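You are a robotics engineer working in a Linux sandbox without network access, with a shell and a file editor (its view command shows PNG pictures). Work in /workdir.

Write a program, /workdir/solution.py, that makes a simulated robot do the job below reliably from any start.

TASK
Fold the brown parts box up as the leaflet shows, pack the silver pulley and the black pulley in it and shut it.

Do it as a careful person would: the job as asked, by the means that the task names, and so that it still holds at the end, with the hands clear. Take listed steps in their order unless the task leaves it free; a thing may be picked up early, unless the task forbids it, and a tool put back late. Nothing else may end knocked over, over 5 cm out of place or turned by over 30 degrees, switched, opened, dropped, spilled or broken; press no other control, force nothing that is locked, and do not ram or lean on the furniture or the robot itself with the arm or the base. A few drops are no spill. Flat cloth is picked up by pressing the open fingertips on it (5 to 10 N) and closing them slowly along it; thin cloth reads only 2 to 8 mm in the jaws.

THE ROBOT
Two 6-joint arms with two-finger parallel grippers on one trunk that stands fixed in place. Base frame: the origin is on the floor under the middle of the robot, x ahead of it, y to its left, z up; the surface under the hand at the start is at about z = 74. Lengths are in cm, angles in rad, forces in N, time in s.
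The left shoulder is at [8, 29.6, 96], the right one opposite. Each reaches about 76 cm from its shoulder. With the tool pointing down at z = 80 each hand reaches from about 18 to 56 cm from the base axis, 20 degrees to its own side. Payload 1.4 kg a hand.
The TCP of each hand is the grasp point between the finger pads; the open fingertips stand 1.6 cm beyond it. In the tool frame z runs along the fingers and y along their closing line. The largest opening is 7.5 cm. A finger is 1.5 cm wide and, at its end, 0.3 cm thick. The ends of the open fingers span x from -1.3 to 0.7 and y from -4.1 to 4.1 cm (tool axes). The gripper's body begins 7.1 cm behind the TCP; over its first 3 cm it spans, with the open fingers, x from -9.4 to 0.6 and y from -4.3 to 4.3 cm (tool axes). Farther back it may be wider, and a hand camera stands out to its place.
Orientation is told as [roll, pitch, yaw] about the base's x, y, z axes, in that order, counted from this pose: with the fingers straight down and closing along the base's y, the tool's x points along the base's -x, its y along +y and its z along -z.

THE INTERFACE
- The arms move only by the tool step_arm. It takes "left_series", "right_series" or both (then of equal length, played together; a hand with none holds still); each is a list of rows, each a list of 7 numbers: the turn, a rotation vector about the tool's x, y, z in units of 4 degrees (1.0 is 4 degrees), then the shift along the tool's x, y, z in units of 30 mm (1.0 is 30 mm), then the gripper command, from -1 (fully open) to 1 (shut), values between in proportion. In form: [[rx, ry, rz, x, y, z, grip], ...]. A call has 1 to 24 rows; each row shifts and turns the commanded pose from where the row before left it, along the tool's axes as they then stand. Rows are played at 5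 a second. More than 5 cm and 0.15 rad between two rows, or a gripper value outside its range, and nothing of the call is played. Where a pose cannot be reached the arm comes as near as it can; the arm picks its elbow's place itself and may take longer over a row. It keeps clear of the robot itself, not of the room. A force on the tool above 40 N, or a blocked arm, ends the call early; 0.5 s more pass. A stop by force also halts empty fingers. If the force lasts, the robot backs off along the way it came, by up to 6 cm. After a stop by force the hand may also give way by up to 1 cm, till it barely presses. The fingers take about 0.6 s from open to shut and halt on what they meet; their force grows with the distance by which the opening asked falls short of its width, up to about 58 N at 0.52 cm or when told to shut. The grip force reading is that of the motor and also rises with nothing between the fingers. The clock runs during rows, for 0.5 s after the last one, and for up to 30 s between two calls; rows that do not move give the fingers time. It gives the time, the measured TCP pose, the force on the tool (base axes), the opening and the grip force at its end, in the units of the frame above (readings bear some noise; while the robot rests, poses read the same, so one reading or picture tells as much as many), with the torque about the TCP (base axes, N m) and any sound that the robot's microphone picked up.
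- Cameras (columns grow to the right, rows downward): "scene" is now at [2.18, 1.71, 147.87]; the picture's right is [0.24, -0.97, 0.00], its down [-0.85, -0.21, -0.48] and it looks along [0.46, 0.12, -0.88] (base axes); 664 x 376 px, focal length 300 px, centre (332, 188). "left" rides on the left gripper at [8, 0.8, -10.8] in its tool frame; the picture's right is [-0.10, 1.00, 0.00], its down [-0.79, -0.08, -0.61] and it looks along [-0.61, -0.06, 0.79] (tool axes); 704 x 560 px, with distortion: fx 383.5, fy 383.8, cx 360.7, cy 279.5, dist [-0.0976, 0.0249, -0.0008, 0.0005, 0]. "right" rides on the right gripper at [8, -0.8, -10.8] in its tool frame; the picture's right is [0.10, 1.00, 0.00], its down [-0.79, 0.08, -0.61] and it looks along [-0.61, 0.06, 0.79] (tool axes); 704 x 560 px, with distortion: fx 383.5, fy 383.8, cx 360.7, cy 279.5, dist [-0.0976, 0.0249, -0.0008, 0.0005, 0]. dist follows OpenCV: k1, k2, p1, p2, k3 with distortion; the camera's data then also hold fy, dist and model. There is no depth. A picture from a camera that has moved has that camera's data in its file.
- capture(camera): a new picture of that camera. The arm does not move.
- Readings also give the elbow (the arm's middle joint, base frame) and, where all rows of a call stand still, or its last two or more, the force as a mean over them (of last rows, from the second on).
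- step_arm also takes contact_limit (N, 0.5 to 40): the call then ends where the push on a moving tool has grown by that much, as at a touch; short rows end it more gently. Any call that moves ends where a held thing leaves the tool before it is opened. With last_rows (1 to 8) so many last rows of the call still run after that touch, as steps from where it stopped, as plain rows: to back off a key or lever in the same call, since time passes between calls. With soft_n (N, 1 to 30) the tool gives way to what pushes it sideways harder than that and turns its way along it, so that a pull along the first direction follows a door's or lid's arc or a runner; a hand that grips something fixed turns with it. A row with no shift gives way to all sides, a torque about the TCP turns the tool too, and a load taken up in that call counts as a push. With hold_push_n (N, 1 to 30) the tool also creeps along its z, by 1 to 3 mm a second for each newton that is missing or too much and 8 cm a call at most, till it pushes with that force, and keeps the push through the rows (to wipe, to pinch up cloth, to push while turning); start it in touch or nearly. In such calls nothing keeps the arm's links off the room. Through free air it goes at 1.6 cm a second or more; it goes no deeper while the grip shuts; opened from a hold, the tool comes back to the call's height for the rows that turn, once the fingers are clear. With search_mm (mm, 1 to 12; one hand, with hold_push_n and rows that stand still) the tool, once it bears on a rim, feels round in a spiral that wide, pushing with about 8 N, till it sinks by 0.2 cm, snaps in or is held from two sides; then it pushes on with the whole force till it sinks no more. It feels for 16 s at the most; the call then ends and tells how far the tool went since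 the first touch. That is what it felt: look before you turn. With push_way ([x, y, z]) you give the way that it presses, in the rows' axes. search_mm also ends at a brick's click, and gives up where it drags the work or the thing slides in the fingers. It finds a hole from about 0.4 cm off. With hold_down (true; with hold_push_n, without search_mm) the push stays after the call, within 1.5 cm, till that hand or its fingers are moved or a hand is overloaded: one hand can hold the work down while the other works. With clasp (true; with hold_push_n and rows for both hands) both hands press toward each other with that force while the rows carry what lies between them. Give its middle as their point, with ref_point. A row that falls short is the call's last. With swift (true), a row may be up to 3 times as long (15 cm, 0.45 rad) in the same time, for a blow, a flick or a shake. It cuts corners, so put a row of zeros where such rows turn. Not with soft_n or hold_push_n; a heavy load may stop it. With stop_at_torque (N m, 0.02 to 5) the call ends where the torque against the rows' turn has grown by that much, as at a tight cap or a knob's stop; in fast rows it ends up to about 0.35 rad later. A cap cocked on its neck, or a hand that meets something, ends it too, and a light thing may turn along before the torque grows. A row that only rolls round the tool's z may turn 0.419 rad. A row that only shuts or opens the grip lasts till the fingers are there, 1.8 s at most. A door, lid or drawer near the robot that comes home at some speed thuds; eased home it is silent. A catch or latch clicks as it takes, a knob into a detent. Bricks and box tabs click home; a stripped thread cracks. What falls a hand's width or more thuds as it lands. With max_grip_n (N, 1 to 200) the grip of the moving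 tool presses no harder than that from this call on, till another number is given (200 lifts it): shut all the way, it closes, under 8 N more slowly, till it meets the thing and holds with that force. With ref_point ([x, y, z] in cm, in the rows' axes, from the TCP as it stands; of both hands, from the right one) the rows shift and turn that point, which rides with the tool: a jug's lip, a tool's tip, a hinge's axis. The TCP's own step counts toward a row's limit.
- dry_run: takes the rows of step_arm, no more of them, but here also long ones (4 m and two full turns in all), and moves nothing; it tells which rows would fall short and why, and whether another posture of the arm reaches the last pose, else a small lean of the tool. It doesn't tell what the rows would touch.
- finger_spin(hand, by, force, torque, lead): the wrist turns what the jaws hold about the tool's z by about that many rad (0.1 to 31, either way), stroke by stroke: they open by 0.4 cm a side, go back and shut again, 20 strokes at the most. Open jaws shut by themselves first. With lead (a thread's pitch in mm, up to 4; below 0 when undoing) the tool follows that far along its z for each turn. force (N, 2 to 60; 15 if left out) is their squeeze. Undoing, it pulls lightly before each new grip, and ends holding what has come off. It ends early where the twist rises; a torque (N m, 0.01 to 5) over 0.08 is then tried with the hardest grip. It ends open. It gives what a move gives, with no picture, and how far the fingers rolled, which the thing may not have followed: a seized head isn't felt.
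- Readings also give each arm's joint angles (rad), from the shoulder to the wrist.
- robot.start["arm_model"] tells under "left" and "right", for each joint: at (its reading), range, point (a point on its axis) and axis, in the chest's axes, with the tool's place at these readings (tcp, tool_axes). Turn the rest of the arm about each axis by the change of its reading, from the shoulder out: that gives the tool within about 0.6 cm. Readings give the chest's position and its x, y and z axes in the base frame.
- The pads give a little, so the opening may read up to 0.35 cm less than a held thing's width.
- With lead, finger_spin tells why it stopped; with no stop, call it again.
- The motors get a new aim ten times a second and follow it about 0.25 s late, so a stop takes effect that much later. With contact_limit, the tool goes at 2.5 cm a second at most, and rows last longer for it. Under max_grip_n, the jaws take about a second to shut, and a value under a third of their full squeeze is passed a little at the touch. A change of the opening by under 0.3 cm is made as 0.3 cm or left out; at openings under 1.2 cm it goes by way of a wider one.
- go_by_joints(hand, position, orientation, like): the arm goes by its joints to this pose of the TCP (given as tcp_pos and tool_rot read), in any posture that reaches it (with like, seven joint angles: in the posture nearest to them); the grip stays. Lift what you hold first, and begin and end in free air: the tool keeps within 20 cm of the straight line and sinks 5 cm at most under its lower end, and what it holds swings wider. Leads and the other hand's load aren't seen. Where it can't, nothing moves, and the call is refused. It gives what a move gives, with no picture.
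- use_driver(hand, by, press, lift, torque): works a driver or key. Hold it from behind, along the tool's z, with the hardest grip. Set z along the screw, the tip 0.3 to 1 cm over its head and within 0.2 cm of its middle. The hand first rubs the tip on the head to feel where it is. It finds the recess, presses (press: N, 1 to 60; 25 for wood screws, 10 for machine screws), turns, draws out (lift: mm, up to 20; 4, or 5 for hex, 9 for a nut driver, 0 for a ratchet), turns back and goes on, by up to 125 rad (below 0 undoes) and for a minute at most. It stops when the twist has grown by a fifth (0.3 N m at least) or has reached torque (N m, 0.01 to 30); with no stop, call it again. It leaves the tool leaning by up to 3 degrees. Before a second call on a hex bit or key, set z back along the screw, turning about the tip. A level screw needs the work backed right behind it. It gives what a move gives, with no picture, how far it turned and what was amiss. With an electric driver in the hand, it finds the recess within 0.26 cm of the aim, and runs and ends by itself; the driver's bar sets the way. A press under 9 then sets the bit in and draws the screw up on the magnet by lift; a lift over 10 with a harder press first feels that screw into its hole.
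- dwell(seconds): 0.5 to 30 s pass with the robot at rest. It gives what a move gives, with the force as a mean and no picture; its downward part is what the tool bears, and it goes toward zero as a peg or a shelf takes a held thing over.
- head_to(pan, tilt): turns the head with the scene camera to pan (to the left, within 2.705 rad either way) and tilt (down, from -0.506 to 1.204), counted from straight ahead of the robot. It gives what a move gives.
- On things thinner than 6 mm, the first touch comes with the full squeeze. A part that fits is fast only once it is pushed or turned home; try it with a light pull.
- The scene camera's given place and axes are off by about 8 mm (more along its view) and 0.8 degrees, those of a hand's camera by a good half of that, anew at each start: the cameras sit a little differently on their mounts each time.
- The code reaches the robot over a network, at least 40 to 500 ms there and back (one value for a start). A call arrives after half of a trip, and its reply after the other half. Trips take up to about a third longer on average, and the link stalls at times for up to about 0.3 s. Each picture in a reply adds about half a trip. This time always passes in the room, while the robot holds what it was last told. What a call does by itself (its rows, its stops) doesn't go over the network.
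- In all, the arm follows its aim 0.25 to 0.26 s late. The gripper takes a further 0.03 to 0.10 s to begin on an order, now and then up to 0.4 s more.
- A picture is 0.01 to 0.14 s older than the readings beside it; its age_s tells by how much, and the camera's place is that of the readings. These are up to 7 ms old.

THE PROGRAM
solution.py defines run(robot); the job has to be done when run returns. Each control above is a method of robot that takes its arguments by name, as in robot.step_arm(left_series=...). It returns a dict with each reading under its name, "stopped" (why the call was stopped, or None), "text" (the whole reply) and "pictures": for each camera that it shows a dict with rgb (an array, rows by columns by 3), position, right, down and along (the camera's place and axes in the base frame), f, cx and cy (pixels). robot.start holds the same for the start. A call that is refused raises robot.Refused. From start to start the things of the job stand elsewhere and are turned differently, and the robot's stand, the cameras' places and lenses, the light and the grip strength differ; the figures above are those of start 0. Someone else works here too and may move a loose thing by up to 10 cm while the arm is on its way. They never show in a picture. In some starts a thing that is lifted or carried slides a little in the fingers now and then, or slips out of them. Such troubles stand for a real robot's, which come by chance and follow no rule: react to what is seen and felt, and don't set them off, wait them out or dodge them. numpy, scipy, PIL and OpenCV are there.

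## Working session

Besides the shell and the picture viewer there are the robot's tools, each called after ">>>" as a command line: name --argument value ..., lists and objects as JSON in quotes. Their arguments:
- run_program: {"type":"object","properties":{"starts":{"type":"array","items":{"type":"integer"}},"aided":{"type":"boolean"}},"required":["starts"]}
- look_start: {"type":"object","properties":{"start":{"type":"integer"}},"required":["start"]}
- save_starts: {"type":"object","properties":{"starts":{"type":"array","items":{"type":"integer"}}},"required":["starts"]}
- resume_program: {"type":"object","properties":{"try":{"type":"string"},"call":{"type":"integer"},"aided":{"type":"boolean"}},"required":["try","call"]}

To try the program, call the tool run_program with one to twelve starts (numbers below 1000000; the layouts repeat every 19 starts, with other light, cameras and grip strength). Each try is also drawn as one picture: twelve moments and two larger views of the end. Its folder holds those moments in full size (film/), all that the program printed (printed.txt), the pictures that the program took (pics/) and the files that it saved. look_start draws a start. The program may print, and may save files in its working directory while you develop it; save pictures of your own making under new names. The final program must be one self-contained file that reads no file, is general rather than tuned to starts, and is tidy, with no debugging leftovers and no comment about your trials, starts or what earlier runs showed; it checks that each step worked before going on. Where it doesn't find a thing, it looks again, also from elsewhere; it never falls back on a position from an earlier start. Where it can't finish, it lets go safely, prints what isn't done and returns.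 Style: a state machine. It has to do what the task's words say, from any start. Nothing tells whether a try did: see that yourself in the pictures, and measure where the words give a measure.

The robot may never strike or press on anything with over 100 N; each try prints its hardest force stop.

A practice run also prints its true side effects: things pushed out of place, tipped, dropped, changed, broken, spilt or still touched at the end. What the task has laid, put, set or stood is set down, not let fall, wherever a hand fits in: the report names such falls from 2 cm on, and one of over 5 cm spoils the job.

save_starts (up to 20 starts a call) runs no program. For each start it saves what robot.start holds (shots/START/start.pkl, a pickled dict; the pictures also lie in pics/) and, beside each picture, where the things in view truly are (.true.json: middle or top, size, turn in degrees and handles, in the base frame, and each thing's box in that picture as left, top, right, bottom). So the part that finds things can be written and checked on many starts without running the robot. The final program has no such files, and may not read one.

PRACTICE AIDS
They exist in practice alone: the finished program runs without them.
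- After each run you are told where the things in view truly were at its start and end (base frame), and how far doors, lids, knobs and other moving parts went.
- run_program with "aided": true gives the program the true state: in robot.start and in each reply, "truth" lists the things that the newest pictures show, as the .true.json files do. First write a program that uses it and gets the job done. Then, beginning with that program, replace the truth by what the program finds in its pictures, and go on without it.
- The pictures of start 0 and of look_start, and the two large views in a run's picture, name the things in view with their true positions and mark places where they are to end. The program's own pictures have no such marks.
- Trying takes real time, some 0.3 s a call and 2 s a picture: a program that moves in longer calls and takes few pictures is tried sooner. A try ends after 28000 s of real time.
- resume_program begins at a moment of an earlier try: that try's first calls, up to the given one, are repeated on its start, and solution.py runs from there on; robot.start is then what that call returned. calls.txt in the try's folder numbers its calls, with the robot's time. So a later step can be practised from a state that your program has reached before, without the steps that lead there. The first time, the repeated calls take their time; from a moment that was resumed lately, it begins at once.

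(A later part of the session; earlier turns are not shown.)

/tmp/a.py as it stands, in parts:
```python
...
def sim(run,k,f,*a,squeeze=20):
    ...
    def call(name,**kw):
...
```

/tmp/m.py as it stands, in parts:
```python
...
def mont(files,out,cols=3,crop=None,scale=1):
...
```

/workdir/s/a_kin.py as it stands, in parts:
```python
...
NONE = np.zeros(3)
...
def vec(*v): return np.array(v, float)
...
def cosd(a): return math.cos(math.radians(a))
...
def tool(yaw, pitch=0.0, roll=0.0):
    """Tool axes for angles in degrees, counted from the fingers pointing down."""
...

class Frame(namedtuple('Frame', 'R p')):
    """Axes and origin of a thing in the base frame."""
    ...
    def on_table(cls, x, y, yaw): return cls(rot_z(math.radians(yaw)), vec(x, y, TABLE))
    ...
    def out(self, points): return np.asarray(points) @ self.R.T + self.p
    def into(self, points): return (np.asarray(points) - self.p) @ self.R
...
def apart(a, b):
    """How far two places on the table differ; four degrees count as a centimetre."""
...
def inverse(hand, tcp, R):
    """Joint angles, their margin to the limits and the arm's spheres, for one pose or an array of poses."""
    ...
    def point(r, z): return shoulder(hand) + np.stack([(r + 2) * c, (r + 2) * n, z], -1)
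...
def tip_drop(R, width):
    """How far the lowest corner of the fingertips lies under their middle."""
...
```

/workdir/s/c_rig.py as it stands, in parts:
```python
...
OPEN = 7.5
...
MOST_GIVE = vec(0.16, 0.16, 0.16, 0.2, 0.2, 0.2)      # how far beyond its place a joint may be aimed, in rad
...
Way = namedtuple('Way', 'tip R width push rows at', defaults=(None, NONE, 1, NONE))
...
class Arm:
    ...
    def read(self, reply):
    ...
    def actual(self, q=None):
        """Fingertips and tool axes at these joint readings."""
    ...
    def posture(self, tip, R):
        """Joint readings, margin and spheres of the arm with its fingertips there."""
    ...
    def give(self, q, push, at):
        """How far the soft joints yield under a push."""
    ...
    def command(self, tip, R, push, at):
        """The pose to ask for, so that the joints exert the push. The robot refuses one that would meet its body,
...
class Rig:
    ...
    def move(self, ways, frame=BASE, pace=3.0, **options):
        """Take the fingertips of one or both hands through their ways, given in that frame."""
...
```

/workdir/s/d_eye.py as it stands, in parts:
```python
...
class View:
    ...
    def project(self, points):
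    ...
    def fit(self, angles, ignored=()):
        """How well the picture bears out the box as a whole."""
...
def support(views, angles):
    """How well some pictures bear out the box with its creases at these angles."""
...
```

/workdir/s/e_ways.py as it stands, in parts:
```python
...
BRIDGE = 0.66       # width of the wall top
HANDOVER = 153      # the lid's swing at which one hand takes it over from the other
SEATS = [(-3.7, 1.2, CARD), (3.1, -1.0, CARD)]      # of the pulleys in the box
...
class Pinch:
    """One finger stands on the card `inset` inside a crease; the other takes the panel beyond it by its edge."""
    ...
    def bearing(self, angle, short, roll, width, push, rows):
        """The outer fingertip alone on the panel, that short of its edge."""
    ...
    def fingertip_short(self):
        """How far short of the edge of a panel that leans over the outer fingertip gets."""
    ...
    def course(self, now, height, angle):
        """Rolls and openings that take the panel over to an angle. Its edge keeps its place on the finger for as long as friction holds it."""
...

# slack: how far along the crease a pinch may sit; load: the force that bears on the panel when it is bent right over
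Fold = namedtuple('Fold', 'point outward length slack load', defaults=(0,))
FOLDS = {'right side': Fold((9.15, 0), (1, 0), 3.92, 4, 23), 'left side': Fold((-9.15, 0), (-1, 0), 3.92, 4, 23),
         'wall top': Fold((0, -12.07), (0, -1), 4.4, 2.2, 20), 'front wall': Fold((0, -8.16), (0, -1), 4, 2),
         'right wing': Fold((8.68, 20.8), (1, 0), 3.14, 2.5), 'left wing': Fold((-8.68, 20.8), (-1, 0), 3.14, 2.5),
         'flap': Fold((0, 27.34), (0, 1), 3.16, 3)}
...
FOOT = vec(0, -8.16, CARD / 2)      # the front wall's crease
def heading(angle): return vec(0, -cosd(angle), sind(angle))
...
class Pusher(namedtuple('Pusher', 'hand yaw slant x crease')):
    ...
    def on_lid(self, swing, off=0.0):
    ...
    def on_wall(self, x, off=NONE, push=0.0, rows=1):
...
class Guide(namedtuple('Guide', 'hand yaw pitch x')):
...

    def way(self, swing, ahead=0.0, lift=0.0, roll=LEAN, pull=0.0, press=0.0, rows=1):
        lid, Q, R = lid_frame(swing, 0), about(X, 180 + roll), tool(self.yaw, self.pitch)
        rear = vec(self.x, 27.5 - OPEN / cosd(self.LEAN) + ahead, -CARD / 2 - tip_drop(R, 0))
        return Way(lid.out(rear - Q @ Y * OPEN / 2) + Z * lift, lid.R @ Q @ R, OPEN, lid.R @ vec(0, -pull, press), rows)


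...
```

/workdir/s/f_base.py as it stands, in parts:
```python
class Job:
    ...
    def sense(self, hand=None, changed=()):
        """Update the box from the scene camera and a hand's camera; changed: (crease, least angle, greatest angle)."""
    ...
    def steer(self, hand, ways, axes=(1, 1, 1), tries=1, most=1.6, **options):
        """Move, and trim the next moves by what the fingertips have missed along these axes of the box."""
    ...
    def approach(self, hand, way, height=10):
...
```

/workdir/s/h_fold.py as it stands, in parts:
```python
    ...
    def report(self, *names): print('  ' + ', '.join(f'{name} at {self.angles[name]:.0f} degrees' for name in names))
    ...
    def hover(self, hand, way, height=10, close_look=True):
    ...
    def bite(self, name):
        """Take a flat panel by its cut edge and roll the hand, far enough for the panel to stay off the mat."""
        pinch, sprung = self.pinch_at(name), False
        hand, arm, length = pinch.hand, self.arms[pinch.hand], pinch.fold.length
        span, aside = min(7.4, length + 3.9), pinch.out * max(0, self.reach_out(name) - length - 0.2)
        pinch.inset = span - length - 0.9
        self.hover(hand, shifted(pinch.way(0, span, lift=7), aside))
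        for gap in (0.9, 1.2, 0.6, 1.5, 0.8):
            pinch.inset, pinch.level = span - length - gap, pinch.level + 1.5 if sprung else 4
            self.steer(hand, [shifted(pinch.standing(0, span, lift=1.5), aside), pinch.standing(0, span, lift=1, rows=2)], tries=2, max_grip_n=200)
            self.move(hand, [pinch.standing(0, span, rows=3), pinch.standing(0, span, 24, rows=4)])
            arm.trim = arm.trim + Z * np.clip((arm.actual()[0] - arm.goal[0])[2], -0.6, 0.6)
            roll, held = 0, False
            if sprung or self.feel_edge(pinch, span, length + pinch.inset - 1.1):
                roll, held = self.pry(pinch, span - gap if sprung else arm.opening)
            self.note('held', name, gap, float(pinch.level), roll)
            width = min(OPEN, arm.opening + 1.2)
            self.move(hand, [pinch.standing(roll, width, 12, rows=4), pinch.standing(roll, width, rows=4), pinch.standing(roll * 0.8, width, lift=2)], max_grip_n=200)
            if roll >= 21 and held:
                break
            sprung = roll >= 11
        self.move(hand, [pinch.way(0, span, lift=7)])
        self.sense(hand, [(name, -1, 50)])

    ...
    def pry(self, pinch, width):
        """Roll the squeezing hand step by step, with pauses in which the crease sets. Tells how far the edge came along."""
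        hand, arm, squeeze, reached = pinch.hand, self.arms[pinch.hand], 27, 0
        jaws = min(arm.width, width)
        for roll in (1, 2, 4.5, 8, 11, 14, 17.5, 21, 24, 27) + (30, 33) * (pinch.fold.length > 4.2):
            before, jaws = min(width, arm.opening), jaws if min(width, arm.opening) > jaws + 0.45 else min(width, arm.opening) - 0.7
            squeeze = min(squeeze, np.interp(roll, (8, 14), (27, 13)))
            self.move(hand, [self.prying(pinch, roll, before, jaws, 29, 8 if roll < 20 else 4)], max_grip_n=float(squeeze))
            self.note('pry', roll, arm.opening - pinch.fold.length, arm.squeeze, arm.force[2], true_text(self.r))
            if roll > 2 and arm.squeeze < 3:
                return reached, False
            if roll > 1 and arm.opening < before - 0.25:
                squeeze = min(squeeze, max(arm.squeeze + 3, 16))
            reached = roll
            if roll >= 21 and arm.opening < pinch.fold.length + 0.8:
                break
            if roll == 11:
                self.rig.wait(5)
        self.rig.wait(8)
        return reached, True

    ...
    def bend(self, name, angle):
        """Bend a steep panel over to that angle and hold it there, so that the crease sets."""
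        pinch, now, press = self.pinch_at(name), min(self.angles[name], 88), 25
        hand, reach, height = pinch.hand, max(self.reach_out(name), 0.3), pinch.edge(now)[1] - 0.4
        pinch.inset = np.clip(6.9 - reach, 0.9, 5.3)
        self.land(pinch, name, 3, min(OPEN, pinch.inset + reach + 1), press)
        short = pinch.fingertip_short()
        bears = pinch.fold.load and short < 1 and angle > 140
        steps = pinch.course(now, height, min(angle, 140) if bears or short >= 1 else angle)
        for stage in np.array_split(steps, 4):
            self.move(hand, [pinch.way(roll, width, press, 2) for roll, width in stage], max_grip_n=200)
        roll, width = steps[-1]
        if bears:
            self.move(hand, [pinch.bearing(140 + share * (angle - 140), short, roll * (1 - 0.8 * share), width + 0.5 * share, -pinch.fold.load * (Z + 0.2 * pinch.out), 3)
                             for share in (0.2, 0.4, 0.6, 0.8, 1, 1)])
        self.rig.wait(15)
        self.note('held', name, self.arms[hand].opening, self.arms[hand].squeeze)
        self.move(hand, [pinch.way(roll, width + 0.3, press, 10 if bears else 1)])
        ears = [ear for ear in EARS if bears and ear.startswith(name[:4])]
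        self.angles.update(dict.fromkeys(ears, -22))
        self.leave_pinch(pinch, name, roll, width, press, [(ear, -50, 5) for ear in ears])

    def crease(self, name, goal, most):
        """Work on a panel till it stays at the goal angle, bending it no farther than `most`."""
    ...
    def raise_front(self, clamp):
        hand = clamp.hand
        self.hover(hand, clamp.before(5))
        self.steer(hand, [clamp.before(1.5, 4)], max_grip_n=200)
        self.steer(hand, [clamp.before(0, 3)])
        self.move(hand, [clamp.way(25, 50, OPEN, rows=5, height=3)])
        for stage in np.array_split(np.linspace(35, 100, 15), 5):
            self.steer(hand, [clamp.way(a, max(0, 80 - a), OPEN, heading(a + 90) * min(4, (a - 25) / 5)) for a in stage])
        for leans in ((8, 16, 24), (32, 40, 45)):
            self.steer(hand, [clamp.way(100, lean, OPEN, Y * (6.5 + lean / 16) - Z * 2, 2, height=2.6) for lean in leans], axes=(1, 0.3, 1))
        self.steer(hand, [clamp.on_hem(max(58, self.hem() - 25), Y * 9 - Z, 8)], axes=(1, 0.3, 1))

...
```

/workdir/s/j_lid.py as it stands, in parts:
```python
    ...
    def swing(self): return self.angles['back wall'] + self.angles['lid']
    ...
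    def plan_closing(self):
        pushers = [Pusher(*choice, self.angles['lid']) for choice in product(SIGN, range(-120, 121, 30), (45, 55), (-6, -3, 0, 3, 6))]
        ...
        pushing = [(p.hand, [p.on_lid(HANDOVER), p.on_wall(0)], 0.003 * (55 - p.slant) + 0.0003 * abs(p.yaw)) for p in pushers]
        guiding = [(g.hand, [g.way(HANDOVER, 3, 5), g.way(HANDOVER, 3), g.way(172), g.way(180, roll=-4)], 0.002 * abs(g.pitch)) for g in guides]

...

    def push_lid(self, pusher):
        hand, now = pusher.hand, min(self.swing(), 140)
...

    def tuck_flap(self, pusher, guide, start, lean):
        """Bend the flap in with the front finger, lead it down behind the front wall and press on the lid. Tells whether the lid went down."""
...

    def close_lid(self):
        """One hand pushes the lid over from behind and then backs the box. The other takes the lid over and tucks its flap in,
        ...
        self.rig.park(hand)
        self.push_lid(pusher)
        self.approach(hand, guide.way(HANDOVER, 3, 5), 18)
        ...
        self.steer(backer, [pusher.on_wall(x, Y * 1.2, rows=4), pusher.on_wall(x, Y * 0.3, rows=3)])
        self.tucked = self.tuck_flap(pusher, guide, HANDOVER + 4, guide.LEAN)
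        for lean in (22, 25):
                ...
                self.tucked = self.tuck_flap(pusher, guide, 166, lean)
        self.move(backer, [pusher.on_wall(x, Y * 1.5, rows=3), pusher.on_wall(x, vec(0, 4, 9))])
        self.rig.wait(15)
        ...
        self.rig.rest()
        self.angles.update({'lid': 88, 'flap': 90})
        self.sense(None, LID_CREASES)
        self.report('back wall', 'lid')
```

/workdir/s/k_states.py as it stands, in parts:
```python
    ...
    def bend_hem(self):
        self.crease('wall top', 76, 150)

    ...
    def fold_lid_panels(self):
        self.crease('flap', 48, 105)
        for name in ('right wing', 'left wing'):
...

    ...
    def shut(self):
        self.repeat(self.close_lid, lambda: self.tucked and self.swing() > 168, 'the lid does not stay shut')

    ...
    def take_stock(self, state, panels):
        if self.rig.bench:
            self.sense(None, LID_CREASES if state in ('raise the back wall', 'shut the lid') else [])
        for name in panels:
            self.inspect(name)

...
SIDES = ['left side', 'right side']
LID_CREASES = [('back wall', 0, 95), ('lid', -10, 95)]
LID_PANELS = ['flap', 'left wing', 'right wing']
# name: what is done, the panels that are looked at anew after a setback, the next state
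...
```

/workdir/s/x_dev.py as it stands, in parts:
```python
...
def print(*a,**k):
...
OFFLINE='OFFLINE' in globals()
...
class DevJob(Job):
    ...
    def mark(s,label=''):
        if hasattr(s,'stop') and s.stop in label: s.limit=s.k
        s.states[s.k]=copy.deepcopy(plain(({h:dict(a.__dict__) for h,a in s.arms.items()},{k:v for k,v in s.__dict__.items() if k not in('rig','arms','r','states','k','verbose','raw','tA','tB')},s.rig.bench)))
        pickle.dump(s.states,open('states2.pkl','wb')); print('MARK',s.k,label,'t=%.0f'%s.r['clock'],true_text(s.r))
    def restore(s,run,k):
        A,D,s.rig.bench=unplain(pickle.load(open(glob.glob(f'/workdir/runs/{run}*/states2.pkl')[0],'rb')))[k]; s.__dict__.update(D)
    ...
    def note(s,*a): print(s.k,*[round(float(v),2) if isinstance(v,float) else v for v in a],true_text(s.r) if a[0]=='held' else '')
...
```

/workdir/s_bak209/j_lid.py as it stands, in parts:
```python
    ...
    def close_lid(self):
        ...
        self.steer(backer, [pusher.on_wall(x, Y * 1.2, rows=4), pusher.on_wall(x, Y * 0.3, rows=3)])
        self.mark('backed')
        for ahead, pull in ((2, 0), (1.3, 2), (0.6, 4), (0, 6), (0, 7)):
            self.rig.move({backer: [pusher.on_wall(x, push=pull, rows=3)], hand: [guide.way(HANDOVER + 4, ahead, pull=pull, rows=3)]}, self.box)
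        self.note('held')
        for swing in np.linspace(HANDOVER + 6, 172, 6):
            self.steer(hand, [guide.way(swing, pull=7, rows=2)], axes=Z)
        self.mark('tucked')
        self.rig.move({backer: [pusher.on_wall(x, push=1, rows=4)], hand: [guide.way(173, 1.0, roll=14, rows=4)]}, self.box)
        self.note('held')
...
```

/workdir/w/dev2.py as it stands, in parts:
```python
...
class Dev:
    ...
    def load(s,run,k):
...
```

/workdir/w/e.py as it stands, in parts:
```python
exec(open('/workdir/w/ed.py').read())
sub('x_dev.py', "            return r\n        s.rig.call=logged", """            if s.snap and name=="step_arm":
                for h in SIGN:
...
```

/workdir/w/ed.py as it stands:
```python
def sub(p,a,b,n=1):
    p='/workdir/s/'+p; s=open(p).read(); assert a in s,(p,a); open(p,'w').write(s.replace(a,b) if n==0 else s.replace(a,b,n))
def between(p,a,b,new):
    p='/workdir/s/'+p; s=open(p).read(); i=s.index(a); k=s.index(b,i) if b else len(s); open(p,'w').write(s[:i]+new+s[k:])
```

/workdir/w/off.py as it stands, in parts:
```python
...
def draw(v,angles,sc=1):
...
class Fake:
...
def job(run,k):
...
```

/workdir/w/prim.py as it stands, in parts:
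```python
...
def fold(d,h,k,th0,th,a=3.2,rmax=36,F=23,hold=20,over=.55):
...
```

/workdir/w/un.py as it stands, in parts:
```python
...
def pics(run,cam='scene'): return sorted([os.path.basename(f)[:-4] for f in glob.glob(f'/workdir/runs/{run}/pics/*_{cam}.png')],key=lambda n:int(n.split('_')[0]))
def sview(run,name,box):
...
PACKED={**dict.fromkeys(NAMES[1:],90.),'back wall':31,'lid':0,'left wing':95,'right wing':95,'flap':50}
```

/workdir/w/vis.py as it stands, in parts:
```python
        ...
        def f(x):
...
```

```bash
cd /workdir && cat runs/210_start39/printed.txt | sed -n '1,14p;/raise the back wall/,$p' | cut -c1-200; cat > /tmp/b.py <<'E'
exec(open('/workdir/w/un.py').read())
for run,k,name,kind in (('209_start54',431,'left side',('left',4,None,-3)),('209_start47',351,'left side',('left',-4,None,-12)),('209_start47',247,'right side',('left',4,None,-12)),('209_start37',394,'left side',('right',4,None,-12))):
    S=pickle.load(open(f'/workdir/runs/{run}/states2.pkl','rb')); k=min(S,key=lambda a:abs(a-k)); j=job(run,k)
    for along in (-4,4):
      for flip in (0,1):
        p=Pinch(FOLDS[name],kind[0],along,flip,kind[3]); p.inset=5.3; arm=j.arms[p.hand]
        short=p.fingertip_short(); roll,width=p.course(76,3.3,140)[-1]
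        w=p.bearing(155,short,roll*.2,width+.5,-23*(Z+.2*p.out),3)
        tip,R,push=j.box.out(w.tip),j.box.R@w.R,j.box.R@w.push
        q,m,_=arm.posture(tip,R)
        if m<0.1: continue
        g=arm.give(q,push,NONE); pose=arm.command(tip,R,push,NONE)
        print(run,name,p.point[:2],flip,'margin %.2f'%m,'give',g/MOST_GIVE,'cmd-q',inverse(p.hand,*pose)[0]-q-g,'roll',round(roll),'w %.1f'%width,'off',arm.offset)
E
python3 /tmp/b.py; grep -n "^STIFFNESS" s/*.py
```

```text
0 s: survey
  setback: a pulley is not in sight
10 s: survey
  setback: a pulley is not in sight
18 s: survey
25 s: learn the hands
148 s: clear the pulleys away
  setback: the pulley is not in the fingers
206 s: clear the pulleys away
213 s: centre the blank
  box slid to 37.0, 9.4, turned by 15 degrees
  box slid to 37.1, 8.5, turned by 9 degrees
  box slid to 37.3, 8.3, turned by 6 degrees
  box slid to 37.4, 8.1, turned by 4 degrees
2434 s: raise the back wall
  box slid to 40.5, 3.0, turned by 2 degrees
  setback: the move was cut short (stopped in row 1 (right hand): the force on the tool passed its limit at 40 N (the readings are from after the stop); the commanded pose is now the measured one)
2508 s: raise the back wall
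2526 s: pack the pulleys
2607 s: shut the lid
  the pressed lid stands -0.8 cm over its place
  back wall at 89 degrees, lid at 94 degrees
the pulleys are packed and the box is shut
209_start54 left side [-9.15 -4.  ] 1 margin 0.75 give [-0.12  0.64  0.28 -0.51  0.28 -0.11] cmd-q [-0.  0. -0. -0. -0. -0.] roll 32 w 3.6 off [-0.    0.    0.01  0.09 -0.    0.05]
209_start54 left side [-9.15  4.  ] 1 margin 0.88 give [-0.09  0.53  0.21 -0.57  0.18 -0.11] cmd-q [ 0. -0. -0.  0. -0.  0.] roll 32 w 3.6 off [-0.    0.    0.01  0.09 -0.    0.05]
209_start47 left side [-9.15 -4.  ] 1 margin 0.77 give [-0.1   0.61  0.24 -0.73  0.43 -0.16] cmd-q [ 0.   -0.    0.01 -0.    0.    0.  ] roll 32 w 3.6 off [ 0.01  0.01 -0.01 -0.07 -0.    0.07]
209_start47 left side [-9.15  4.  ] 1 margin 0.87 give [-0.08  0.51  0.17 -0.84  0.35 -0.17] cmd-q [ 0.   -0.    0.01 -0.    0.    0.  ] roll 32 w 3.6 off [ 0.01  0.01 -0.01 -0.07 -0.    0.07]
209_start47 right side [9.15 4.  ] 0 margin 0.85 give [ 0.06  0.8   0.54  0.73 -0.32  0.12] cmd-q [ 0. -0.  0. -0.  0.  0.] roll 32 w 3.6 off [ 0.01  0.01 -0.01 -0.07 -0.    0.07]
209_start47 right side [ 9.15 -4.  ] 0 margin 0.82 give [ 0.09  0.86  0.54  0.68 -0.41  0.13] cmd-q [ 0. -0.  0. -0.  0.  0.] roll 32 w 3.6 off [ 0.01  0.01 -0.01 -0.07 -0.    0.07]
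209_start37 left side [-9.15 -4.  ] 0 margin 0.82 give [-0.11  0.68  0.29 -0.45  0.52 -0.15] cmd-q [ 0.01  0.01 -0.01  0.    0.    0.01] roll 32 w 3.6 off [0.   0.   0.01 0.01 0.02 0.04]
209_start37 left side [-9.15  4.  ] 0 margin 0.44 give [-0.14  0.8   0.36 -0.37  0.56 -0.15] cmd-q [ 0.    0.01 -0.02  0.01  0.    0.01] roll 32 w 3.6 off [0.   0.   0.01 0.01 0.02 0.04]
s/a_kin.py:64:STIFFNESS = vec(80, 80, 80, 10, 10, 10)         # N m per rad
```

```bash
cd /workdir && cp -r s s_bak210b 2>/dev/null; python3 - <<'E'
exec(open('/workdir/w/ed.py').read())
sub('h_fold.py',"""        hand, arm, squeeze, reached = pinch.hand, self.arms[pinch.hand], 27, 0
        jaws = min(arm.width, width)
        for roll in (1, 2, 4.5, 8, 11, 14, 17.5, 21, 24, 27) + (30, 33) * (pinch.fold.length > 4.2):""","""        hand, arm, squeeze, reached = pinch.hand, self.arms[pinch.hand], 27, 0
        jaws, least = min(arm.width, width), pinch.fold.roll
        for roll in [roll for roll in (1, 2, 4.5, 8, 11, 14, 17.5, 21, 24, 27, 30, 33) if roll <= least + 6]:""")
sub('h_fold.py',"if roll >= 21 and arm.opening < pinch.fold.length + 0.8:","if roll >= least and arm.opening < pinch.fold.length + 0.8:")
sub('h_fold.py',"if roll >= 21 and held:","if roll >= pinch.fold.roll and held:")
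sub('e_ways.py',"""# slack: how far along the crease a pinch may sit; load: the force that bears on the panel when it is bent right over
Fold = namedtuple('Fold', 'point outward length slack load', defaults=(0,))""","""# slack: how far along the crease a pinch may sit; load: the force that bears on the panel when it is bent right over;
# roll: the least roll of the hand after which a flat panel stays off the mat (the hem has two creases to share it)
Fold = namedtuple('Fold', 'point outward length slack load roll', defaults=(0, 21))""")
sub('e_ways.py',"4.4, 2.2, 20)","4.4, 2.2, roll=30)")
sub('k_states.py',"self.crease('wall top', 76, 150)","self.crease('wall top', 68, 138)")
sub('h_fold.py',"""        if bears:
            self.move(hand, [pinch.bearing(140 + share * (angle - 140), short, roll * (1 - 0.8 * share), width + 0.5 * share, -pinch.fold.load * (Z + 0.2 * pinch.out), 3)""","""        if bears:
            load = pinch.fold.load + 3 * min(len(self.tried) - 1, 2)
            self.move(hand, [pinch.bearing(140 + share * (angle - 140), short, roll * (1 - 0.8 * share), width + 0.5 * share, -load * (Z + 0.2 * pinch.out), 3)""")
sub('h_fold.py',"[clamp.way(25, 50, OPEN, rows=5, height=3)]","[clamp.way(25, 50, OPEN, rows=5, height=3.1)]")
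sub('h_fold.py',"heading(a + 90) * min(4, (a - 25) / 5)) for a in stage]","heading(a + 90) * min(4, (a - 25) / 5), height=3) for a in stage]")
sub('h_fold.py',"- Z * 2, 2, height=2.6) for lean in leans]","- Z * 2, 2, height=3) for lean in leans]")
between('j_lid.py',"    def push_lid(self, pusher):","    def tuck_flap(",'''    def look_at_lid(self):
        """Find the box and how its lid stands, from some guesses: the creases of back wall and lid are hard to tell apart."""
        box, known, fits = self.box, self.angles, []
        for back, lid, flap in ((87, 92, 88), (48, 45, 60), (30, 0, 50)):
            self.box, self.angles = box, {**known, 'back wall': back, 'lid': lid, 'flap': flap}
            views = self.sense(None, [('lid', -10, 96), ('back wall', max(back - 20, 0), min(back + 20, 92))])
            fits.append((support(views, self.angles), self.box, self.angles))
        _, self.box, self.angles = max(fits, key=lambda fit: fit[0])
        self.report('back wall', 'lid')

    def swing_lid(self, pusher, start, end):
        for stage in np.array_split(np.linspace(start, end, 4 * math.ceil((end - start) / 18)), math.ceil((end - start) / 18)):
            self.steer(pusher.hand, [pusher.on_lid(swing) for swing in stage], axes=(0.5, 0.5, 0.5))
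            self.note('held')

    def push_lid(self, pusher, guide):
        """Push the lid over from behind. Till it is past the upright, which would slide the box, the other hand holds the front wall."""
        hand, now = pusher.hand, min(self.swing(), 140)
        start = pusher.on_lid(now, 2)
        behind = start.tip + Y * (4 * cosd(now) + 2)
        self.hover(hand, start._replace(tip=behind + Z * 6), 22, False)
        self.steer(hand, [start._replace(tip=behind), start], max_grip_n=200)
        if now < UPRIGHT - 4:
            self.approach(guide.hand, guide.on_front(3.2, Z * 7))
            self.steer(guide.hand, [guide.on_front(3.2, Z * 3.5, 4)], tries=2)
            self.steer(guide.hand, [guide.on_front(3.2, rows=4)])
            self.move(guide.hand, [guide.on_front(0, rows=7)], max_grip_n=10)
            self.swing_lid(pusher, now, UPRIGHT)
            self.move(guide.hand, [guide.on_front(3.2, rows=5), guide.on_front(3.2, Z * 4, 3), guide.on_front(OPEN, vec(0, -8, 14))], max_grip_n=200)
            now = UPRIGHT
        self.swing_lid(pusher, now, HANDOVER)
        self.angles.update({'back wall': 90, 'lid': HANDOVER - 90})

''')
sub('j_lid.py',"self.push_lid(pusher)","self.push_lid(pusher, guide)")
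sub('j_lid.py',"""        self.angles.update({'lid': 88, 'flap': 90})
        self.sense(None, LID_CREASES)
        self.report('back wall', 'lid')""","        self.look_at_lid()")
sub('j_lid.py',"""[g.way(HANDOVER, 3, 5), g.way(HANDOVER, 3), g.way(172), g.way(180, roll=-4)], 0.002""","""[g.on_front(0), g.way(HANDOVER, 3, 5), g.way(HANDOVER, 3), g.way(172), g.way(180, roll=-4)], 0.002""")
sub('e_ways.py',"""    def way(self, swing, ahead=0.0, lift=0.0, roll=LEAN""","""    def on_front(self, width, off=NONE, rows=1):
        R = tool(self.yaw, self.pitch)
        return Way(vec(0, FOOT[1] + BRIDGE / 2, 1.8 + tip_drop(R, 0)) + off, R, width, rows=rows)

    def way(self, swing, ahead=0.0, lift=0.0, roll=LEAN""")
sub('e_ways.py',"HANDOVER = 153 ","UPRIGHT = 110       # the lid's swing from which a push on it no longer slides the box\nHANDOVER = 153 ")
sub('k_states.py',"""        if self.rig.bench:
            self.sense(None, LID_CREASES if state in ('raise the back wall', 'shut the lid') else [])
""","""        if state == 'shut the lid':
            self.look_at_lid()
        elif self.rig.bench:
            self.sense(None, [('back wall', 0, 95), ('lid', -10, 20)] * (state == 'raise the back wall'))
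""")
sub('k_states.py',"LID_CREASES = [('back wall', 0, 95), ('lid', -10, 95)]\n","")
E
cat > /tmp/b.py <<'E'
exec(open('/workdir/w/un.py').read())
ims=[]
def test(run,names,box):
    j=DevJob(Fake()); j.r={}; j.angles=dict(PACKED); j.box=box
    for n in names:
        j.view=lambda cam: sview(run,n,j.box); t=time.time()
        j.sense=lambda *a: Job.sense(j,*a)
        j.look_at_lid(); print(run,n,j.box.p,'%.0f'%j.box.yaw,'FL %.0f'%j.angles['flap'],'%.1fs'%(time.time()-t))
        v=sview(run,n,j.box); c=v.project(j.box.p+Z*6).astype(int); ims.append(draw(v,j.angles,2)[2*c[1]-150:2*c[1]+150,2*c[0]-170:2*c[0]+130])
test('210_start52',['%d_scene'%k for k in (1150,1229,1308,1347,1387,1426,1467,1515)],Frame.on_table(39.2,2.7,-1))
test('210_start39',['1113_scene'],Frame.on_table(40.5,3,2))
test('210_start19',['1143_scene'],Frame.on_table(40,3,0))
for r,b in (('209_start47',(38.1,1.4,-2)),('209_start37',(41.5,2,4))): test(r,pics(r)[-1:],Frame.on_table(*b))
mont(ims,6)
E
python3 /tmp/b.py
```

```text
  back wall at 31 degrees, lid at -1 degrees
210_start52 1150_scene [39.25  2.78 74.  ] -1 FL 46 9.4s
  back wall at 47 degrees, lid at 49 degrees
210_start52 1229_scene [39.04 -3.98 74.  ] -3 FL 67 9.3s
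  back wall at 47 degrees, lid at 52 degrees
210_start52 1308_scene [ 38.67 -11.39  74.  ] -2 FL 62 7.8s
  back wall at 48 degrees, lid at 53 degrees
210_start52 1347_scene [ 39.62 -12.53  74.  ] -7 FL 59 8.1s
  back wall at 30 degrees, lid at 55 degrees
210_start52 1387_scene [ 38.56 -19.19  74.  ] -4 FL 59 8.3s
  back wall at 33 degrees, lid at 65 degrees
210_start52 1426_scene [ 40.48 -22.9   74.  ] 3 FL 51 9.0s
  back wall at 30 degrees, lid at 53 degrees
210_start52 1467_scene [ 39.41 -30.15  74.  ] 7 FL 54 9.2s
  back wall at 48 degrees, lid at 44 degrees
210_start52 1515_scene [ 42.6 -35.5  74. ] 28 FL 64 10.1s
  back wall at 84 degrees, lid at 95 degrees
210_start39 1113_scene [40.23  2.29 74.  ] -0 FL 88 10.1s
  back wall at 88 degrees, lid at 95 degrees
210_start19 1143_scene [40.04  2.32 74.  ] -2 FL 88 10.1s
  back wall at 88 degrees, lid at 95 degrees
209_start47 1102_scene [38.27  2.11 74.  ] -2 FL 88 9.8s
  back wall at 82 degrees, lid at 91 degrees
209_start37 1277_scene [41.16  1.44 74.  ] 7 FL 88 9.7s
```

View /workdir/w/a.png

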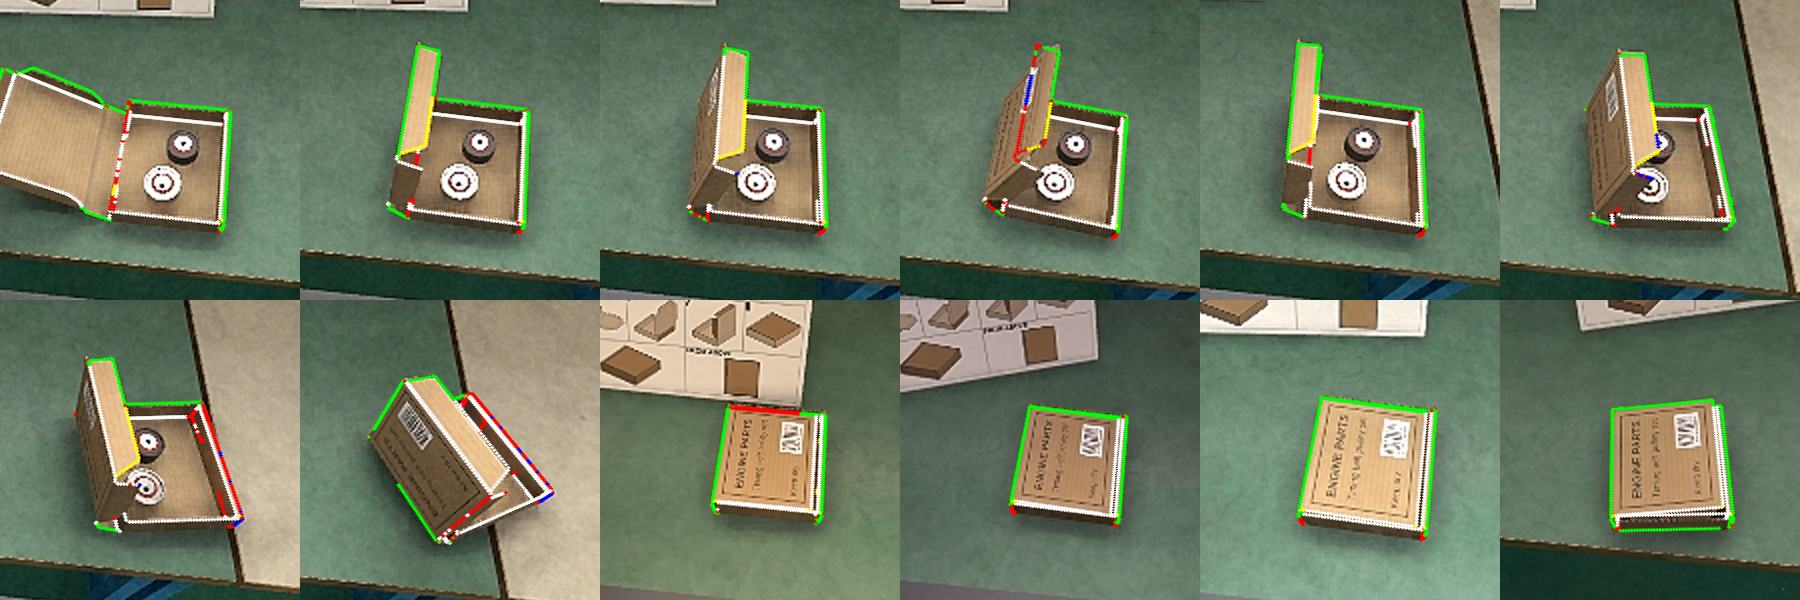

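```bash
cd /workdir && awk '/> shut the lid/{f=1} f' runs/208_start23/log.txt | sed 's/LS=.* BW/BW/; s/LW=[0-9]* RW=[0-9]* //' | cut -c1-190 | tail -42; diff <(sed -n '/def close_lid/,/# ---- the states/p' runs/209_start37/solution.py) /dev/null | grep -n "pull\|LEAN" | cut -c1-220; grep -n "LEAN =" runs/209_start37/solution.py; grep "flap at" runs/210_*/printed.txt
```

```text
MARK 1017 > shut the lid t=2817 WT=81 IW=98 BW=30 FL=61 B(39.5,1.3,74.1,-1.0,0)
1017 worth the lid 0.09 
1017 close Pusher(hand='left', yaw=0, slant=55, x=6, crease=np.float64(-0.44504269653079975)) Guide(hand='right', yaw=0, pitch=-20, x=-3) 
  see 1019 None [0.94 1.23 0.  ] 732/0.62 BAD WT 93 true 81
1021 held BW=42 LID=2 FL=61 B(39.5,1.3,74.1,-1.0,0)
1022 held BW=57 LID=5 FL=61 B(39.5,1.3,74.1,-1.0,0)
1023 held BW=73 LID=8 FL=61 B(39.5,1.3,74.1,-1.0,0)
1024 held BW=89 LID=8 FL=61 B(39.5,1.3,74.1,-1.0,0)
1025 held BW=91 LID=22 FL=61 B(39.5,1.3,74.1,-1.0,0)
1026 held BW=91 LID=39 FL=61 B(39.5,1.3,74.1,-1.0,0)
1027 held BW=91 LID=57 FL=61 B(39.5,1.3,74.1,-1.0,0)
MARK 1028 hover t=2841 BW=91 LID=57 FL=61 B(39.5,1.3,74.1,-1.0,0)
MARK 1032 backed t=2849 BW=91 LID=64 FL=61 B(39.5,1.3,74.1,-1.0,0)
1037 held BW=84 LID=74 FL=104 B(39.5,1.3,74.1,-1.0,0)
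MARK 1043 tucked t=2864 BW=86 LID=86 FL=105 B(39.5,1.3,74.1,-1.0,0)
1044 held BW=87 LID=85 FL=90 B(39.5,1.3,74.1,-1.0,0)
MARK 1051 pressed t=2892 BW=87 LID=96 FL=84 B(39.5,1.3,74.1,-1.0,0)
  see 1055 None [0.09 1.23 0.  ] 450/0.74 BW=86 LID=89 BAD WT 94 true 81
MARK 1055 > None t=2904 FW=89 WT=81 IW=98 BW=87 B(39.5,1.3,74.1,-1.0,0)
the pulleys are packed and the box is shut
16:<         for ahead, pull in ((2, 0), (1.3, 2), (0.6, 4), (0, 6), (0, 7)):
17:<             self.rig.move({backer: [pusher.on_wall(x, push=pull, rows=3)], hand: [guide.way(HANDOVER + 4, ahead, pull=pull, rows=3)]}, self.box)
20:<             self.steer(hand, [guide.way(swing, pull=7, rows=2)], axes=Z)
950:    LEAN = 16
runs/210_start19/printed.txt:  flap at 21 degrees
runs/210_start19/printed.txt:  flap at 48 degrees
runs/210_start19/printed.txt:  flap at 57 degrees
runs/210_start39/printed.txt:  flap at 22 degrees
runs/210_start39/printed.txt:  flap at 53 degrees
runs/210_start52/printed.txt:  flap at 23 degrees
runs/210_start52/printed.txt:  flap at 50 degrees
```

```bash
cd /workdir && python3 - <<'E'
exec(open('/workdir/w/ed.py').read())
between('j_lid.py',"    def tuck_flap(","    def close_lid(",'''    def insist(self, hand, way, direction):
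        """Trim a hand that has stopped short of a pose in that direction."""
        arm, along = self.arms[hand], self.box.R @ direction
        arm.trim = arm.trim + along * np.clip(0.8 * (self.box.out(way.tip) - arm.actual()[0]) @ along, 0, max(0, 1.2 - arm.trim @ along))

    def tuck_flap(self, pusher, guide, lean):
        """Bend the flap in with the front finger, lead it down behind the front wall and press on the lid. Tells whether the lid went down."""
        backer, hand, arm, start = pusher.hand, guide.hand, self.arms[guide.hand], HANDOVER + 4
        for ahead, pull in ((2, 0), (1.3, 2), (0.6, 4), (0, 6), (0, 7), (0, 7), (0, 7)):
            ways = {backer: [pusher.on_wall(guide.x, push=pull, rows=3)], hand: [guide.way(start, ahead, roll=lean, pull=pull, rows=3)]}
            self.rig.move(ways, self.box)
            self.note('pull', *[self.box.into(self.arms[h].actual()[0]) - ways[h][0].tip for h in ways])
            if pull == 7:
                self.insist(backer, ways[backer][0], -Y)
                self.insist(hand, ways[hand][0], Y)
        self.mark('pulled')
        for swing in np.linspace(start + 1, 172, 7):
            ahead = np.clip(ahead + (arm.goal[0] - arm.actual()[0]) @ self.box.R[:, 1] - 0.2, -1.2, 0)
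            roll = np.interp(swing, (169, 172), (lean, 17))
            self.steer(hand, [guide.way(swing, ahead, roll=roll, pull=7, rows=2)], axes=Z)
            self.insist(hand, guide.way(swing, roll=roll), Y)
            self.note('down', swing, ahead, self.box.into(arm.actual()[0]) - guide.way(swing, roll=roll).tip, arm.trim)
        self.mark('tucked')
        arm.trim, self.arms[backer].trim = arm.trim * Z, NONE
        self.rig.move({backer: [pusher.on_wall(guide.x, push=1, rows=4)], hand: [guide.way(173, 1.0, roll=14, rows=4)]}, self.box)
        for swing, ahead, roll, press in ((173, 1.8, 9, 0), (174, 2, 2, 0), (177, 2, -4, 2), (180, 2, -6, 6), (180, 2, -6, 14)):
            self.steer(hand, [guide.way(swing, ahead, roll=roll, press=press, rows=4)], axes=Y)
        gap = (arm.actual()[0] - arm.goal[0])[2]
        print(f'  the pressed lid stands {gap:.1f} cm over its place')
        self.mark('pressed')
        return -1.5 < gap < 0.5

''')
between('j_lid.py',"        self.tucked = self.tuck_flap(pusher, guide, HANDOVER + 4, guide.LEAN)","        self.move(backer, [pusher.on_wall(x, Y * 1.5",'''        self.mark('backed')
        self.tucked = self.tuck_flap(pusher, guide, guide.LEAN)
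        for lean in (22, 16):
            if not self.tucked:
                self.arms[hand].trim = NONE
                self.steer(hand, [guide.way(170, 3, roll=0, rows=4), guide.way(HANDOVER + 3, 3, roll=lean, rows=7)], tries=2)
                self.tucked = self.tuck_flap(pusher, guide, lean)
''')
sub('k_states.py',"self.crease('flap', 48, 105)","self.crease('flap', 56, 108)")
sub('k_states.py',"lambda: self.tucked and self.swing() > 168,","lambda: self.swing() > (168 if self.tucked else 177),")
sub('x_dev.py',"        if hasattr(s,'stop') and s.stop in label: s.limit=s.k\n","""        if hasattr(s,'stop') and s.stop in label: s.limit=s.k
        if not OFFLINE and label in ('upright','clamped','backed','pulled','tucked','pressed','rolled'):
            for c in ('scene','right'): s.rig.call('capture',camera=c)
""")
E
cat > s/t.py <<'E'


def run(robot):
    j=DevJob(robot); j.limit=2200
    for name in ('raise_front','roll_hem','press_hem'):
        def wrap(f):
            def g(*a):
                j.verbose=True
                try: return f(*a)
                finally: j.verbose=False
            return g
        setattr(j,name,wrap(getattr(j,name)))
    try: j.run()
    except SystemExit as e: print(e)
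E
cat > /tmp/b.py <<'E'
src0=open('/tmp/a.py').read().split("j=sim(")[0]
exec(src0)
Job.look_at_lid=lambda s: None
j=sim('209_start37',1196,'close_lid',squeeze=0)
j=sim('209_start47',1025,'close_lid',squeeze=0)
j=sim('209_start47',532,'bite','wall top')
j=sim('209_start47',683,'lock',squeeze=0) if 0 else 0
j=sim('209_start47',351,'bend','left side',155)
E
python3 /tmp/b.py 2>&1 | grep -v "held\|down\|pull \|catch" | cut -c1-160 | tail -40
```

```text
1196 worth the lid 0.1 
Traceback (most recent call last):
  File "/tmp/b.py", line 4, in <module>
    j=sim('209_start37',1196,'close_lid',squeeze=0)
  File "<string>", line 16, in sim
  File "<string>", line 1821, in close_lid
  File "<string>", line 2012, in mark
AttributeError: Can't get local object 'sim.<locals>.<lambda>'
```

```bash
cd /workdir && sed -i 's/^Job.look_at_lid=lambda s: None/Job.look_at_lid=lambda s: None; DevJob.mark=lambda s,l="": None/' /tmp/b.py && python3 /tmp/b.py 2>&1 | grep -v "held\|catch" | cut -c1-160 | grep -v " pry " | head -60
```

```text
1196 worth the lid 0.1 
1196 pull [ 0. -0.  0.] [-0. -0.  0.] 
1196 pull [ 0. -0.  0.] [-0. -0.  0.] 
1196 pull [ 0. -0.  0.] [0. 0. 0.] 
1196 pull [ 0. -0.  0.] [ 0. -0. -0.] 
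1196 pull [ 0. -0.  0.] [ 0. -0. -0.] 
1196 pull [ 0. -0.  0.] [ 0. -0. -0.] 
1196 pull [ 0. -0.  0.] [ 0. -0. -0.] 
1196 down 158.0 -0.2 [ 0.    0.19 -0.07] [-0.  0. -0.] 
1196 down 160.33 -0.4 [-0.    0.38 -0.13] [-0.  0. -0.] 
1196 down 162.67 -0.6 [-0.    0.57 -0.18] [-0.  0. -0.] 
1196 down 165.0 -0.8 [ 0.    0.77 -0.21] [-0.  0. -0.] 
1196 down 167.33 -1.0 [-0.    0.98 -0.22] [-0.  0. -0.] 
1196 down 169.67 -1.2 [ 0.    1.18 -0.22] [-0.  0. -0.] 
1196 down 172.0 -1.2 [-0.    1.19 -0.17] [-0.  0. -0.] 
  the pressed lid stands 0.0 cm over its place
close_lid () calls 44 least gap 3.17 0.5s
1025 worth the lid -0.03 
1025 pull [-0.  0.  0.] [0. 0. 0.] 
1025 pull [-0.  0.  0.] [-0. -0.  0.] 
1025 pull [-0.  0.  0.] [-0. -0.  0.] 
1025 pull [-0.  0.  0.] [ 0. -0.  0.] 
1025 pull [-0.  0.  0.] [ 0. -0.  0.] 
1025 pull [-0.  0.  0.] [ 0. -0.  0.] 
1025 pull [-0.  0.  0.] [ 0. -0.  0.] 
1025 down 158.0 -0.2 [-0.    0.19 -0.07] [ 0.  0. -0.] 
1025 down 160.33 -0.4 [ 0.    0.38 -0.13] [ 0.  0. -0.] 
1025 down 162.67 -0.6 [ 0.    0.57 -0.18] [ 0.  0. -0.] 
1025 down 165.0 -0.8 [ 0.    0.77 -0.21] [ 0.  0. -0.] 
1025 down 167.33 -1.0 [ 0.    0.98 -0.22] [ 0.  0. -0.] 
1025 down 169.67 -1.2 [ 0.    1.18 -0.22] [ 0.  0. -0.] 
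1025 down 172.0 -1.2 [ 0.    1.19 -0.17] [ 0.  0. -0.] 
  the pressed lid stands -0.0 cm over its place
close_lid () calls 44 least gap 1.26 0.6s
532 worth the wall top 0.15 
532 pinch wall top left [ -1.1  -12.07   0.3 ] -12.0 
bite ('wall top',) calls 22 least gap 3.10 0.2s
351 worth the left side 0.15 
351 pinch left side left [-9.15  4.    0.3 ] -12.0 
bend ('left side', 155) calls 11 least gap 4.65 0.1s
```

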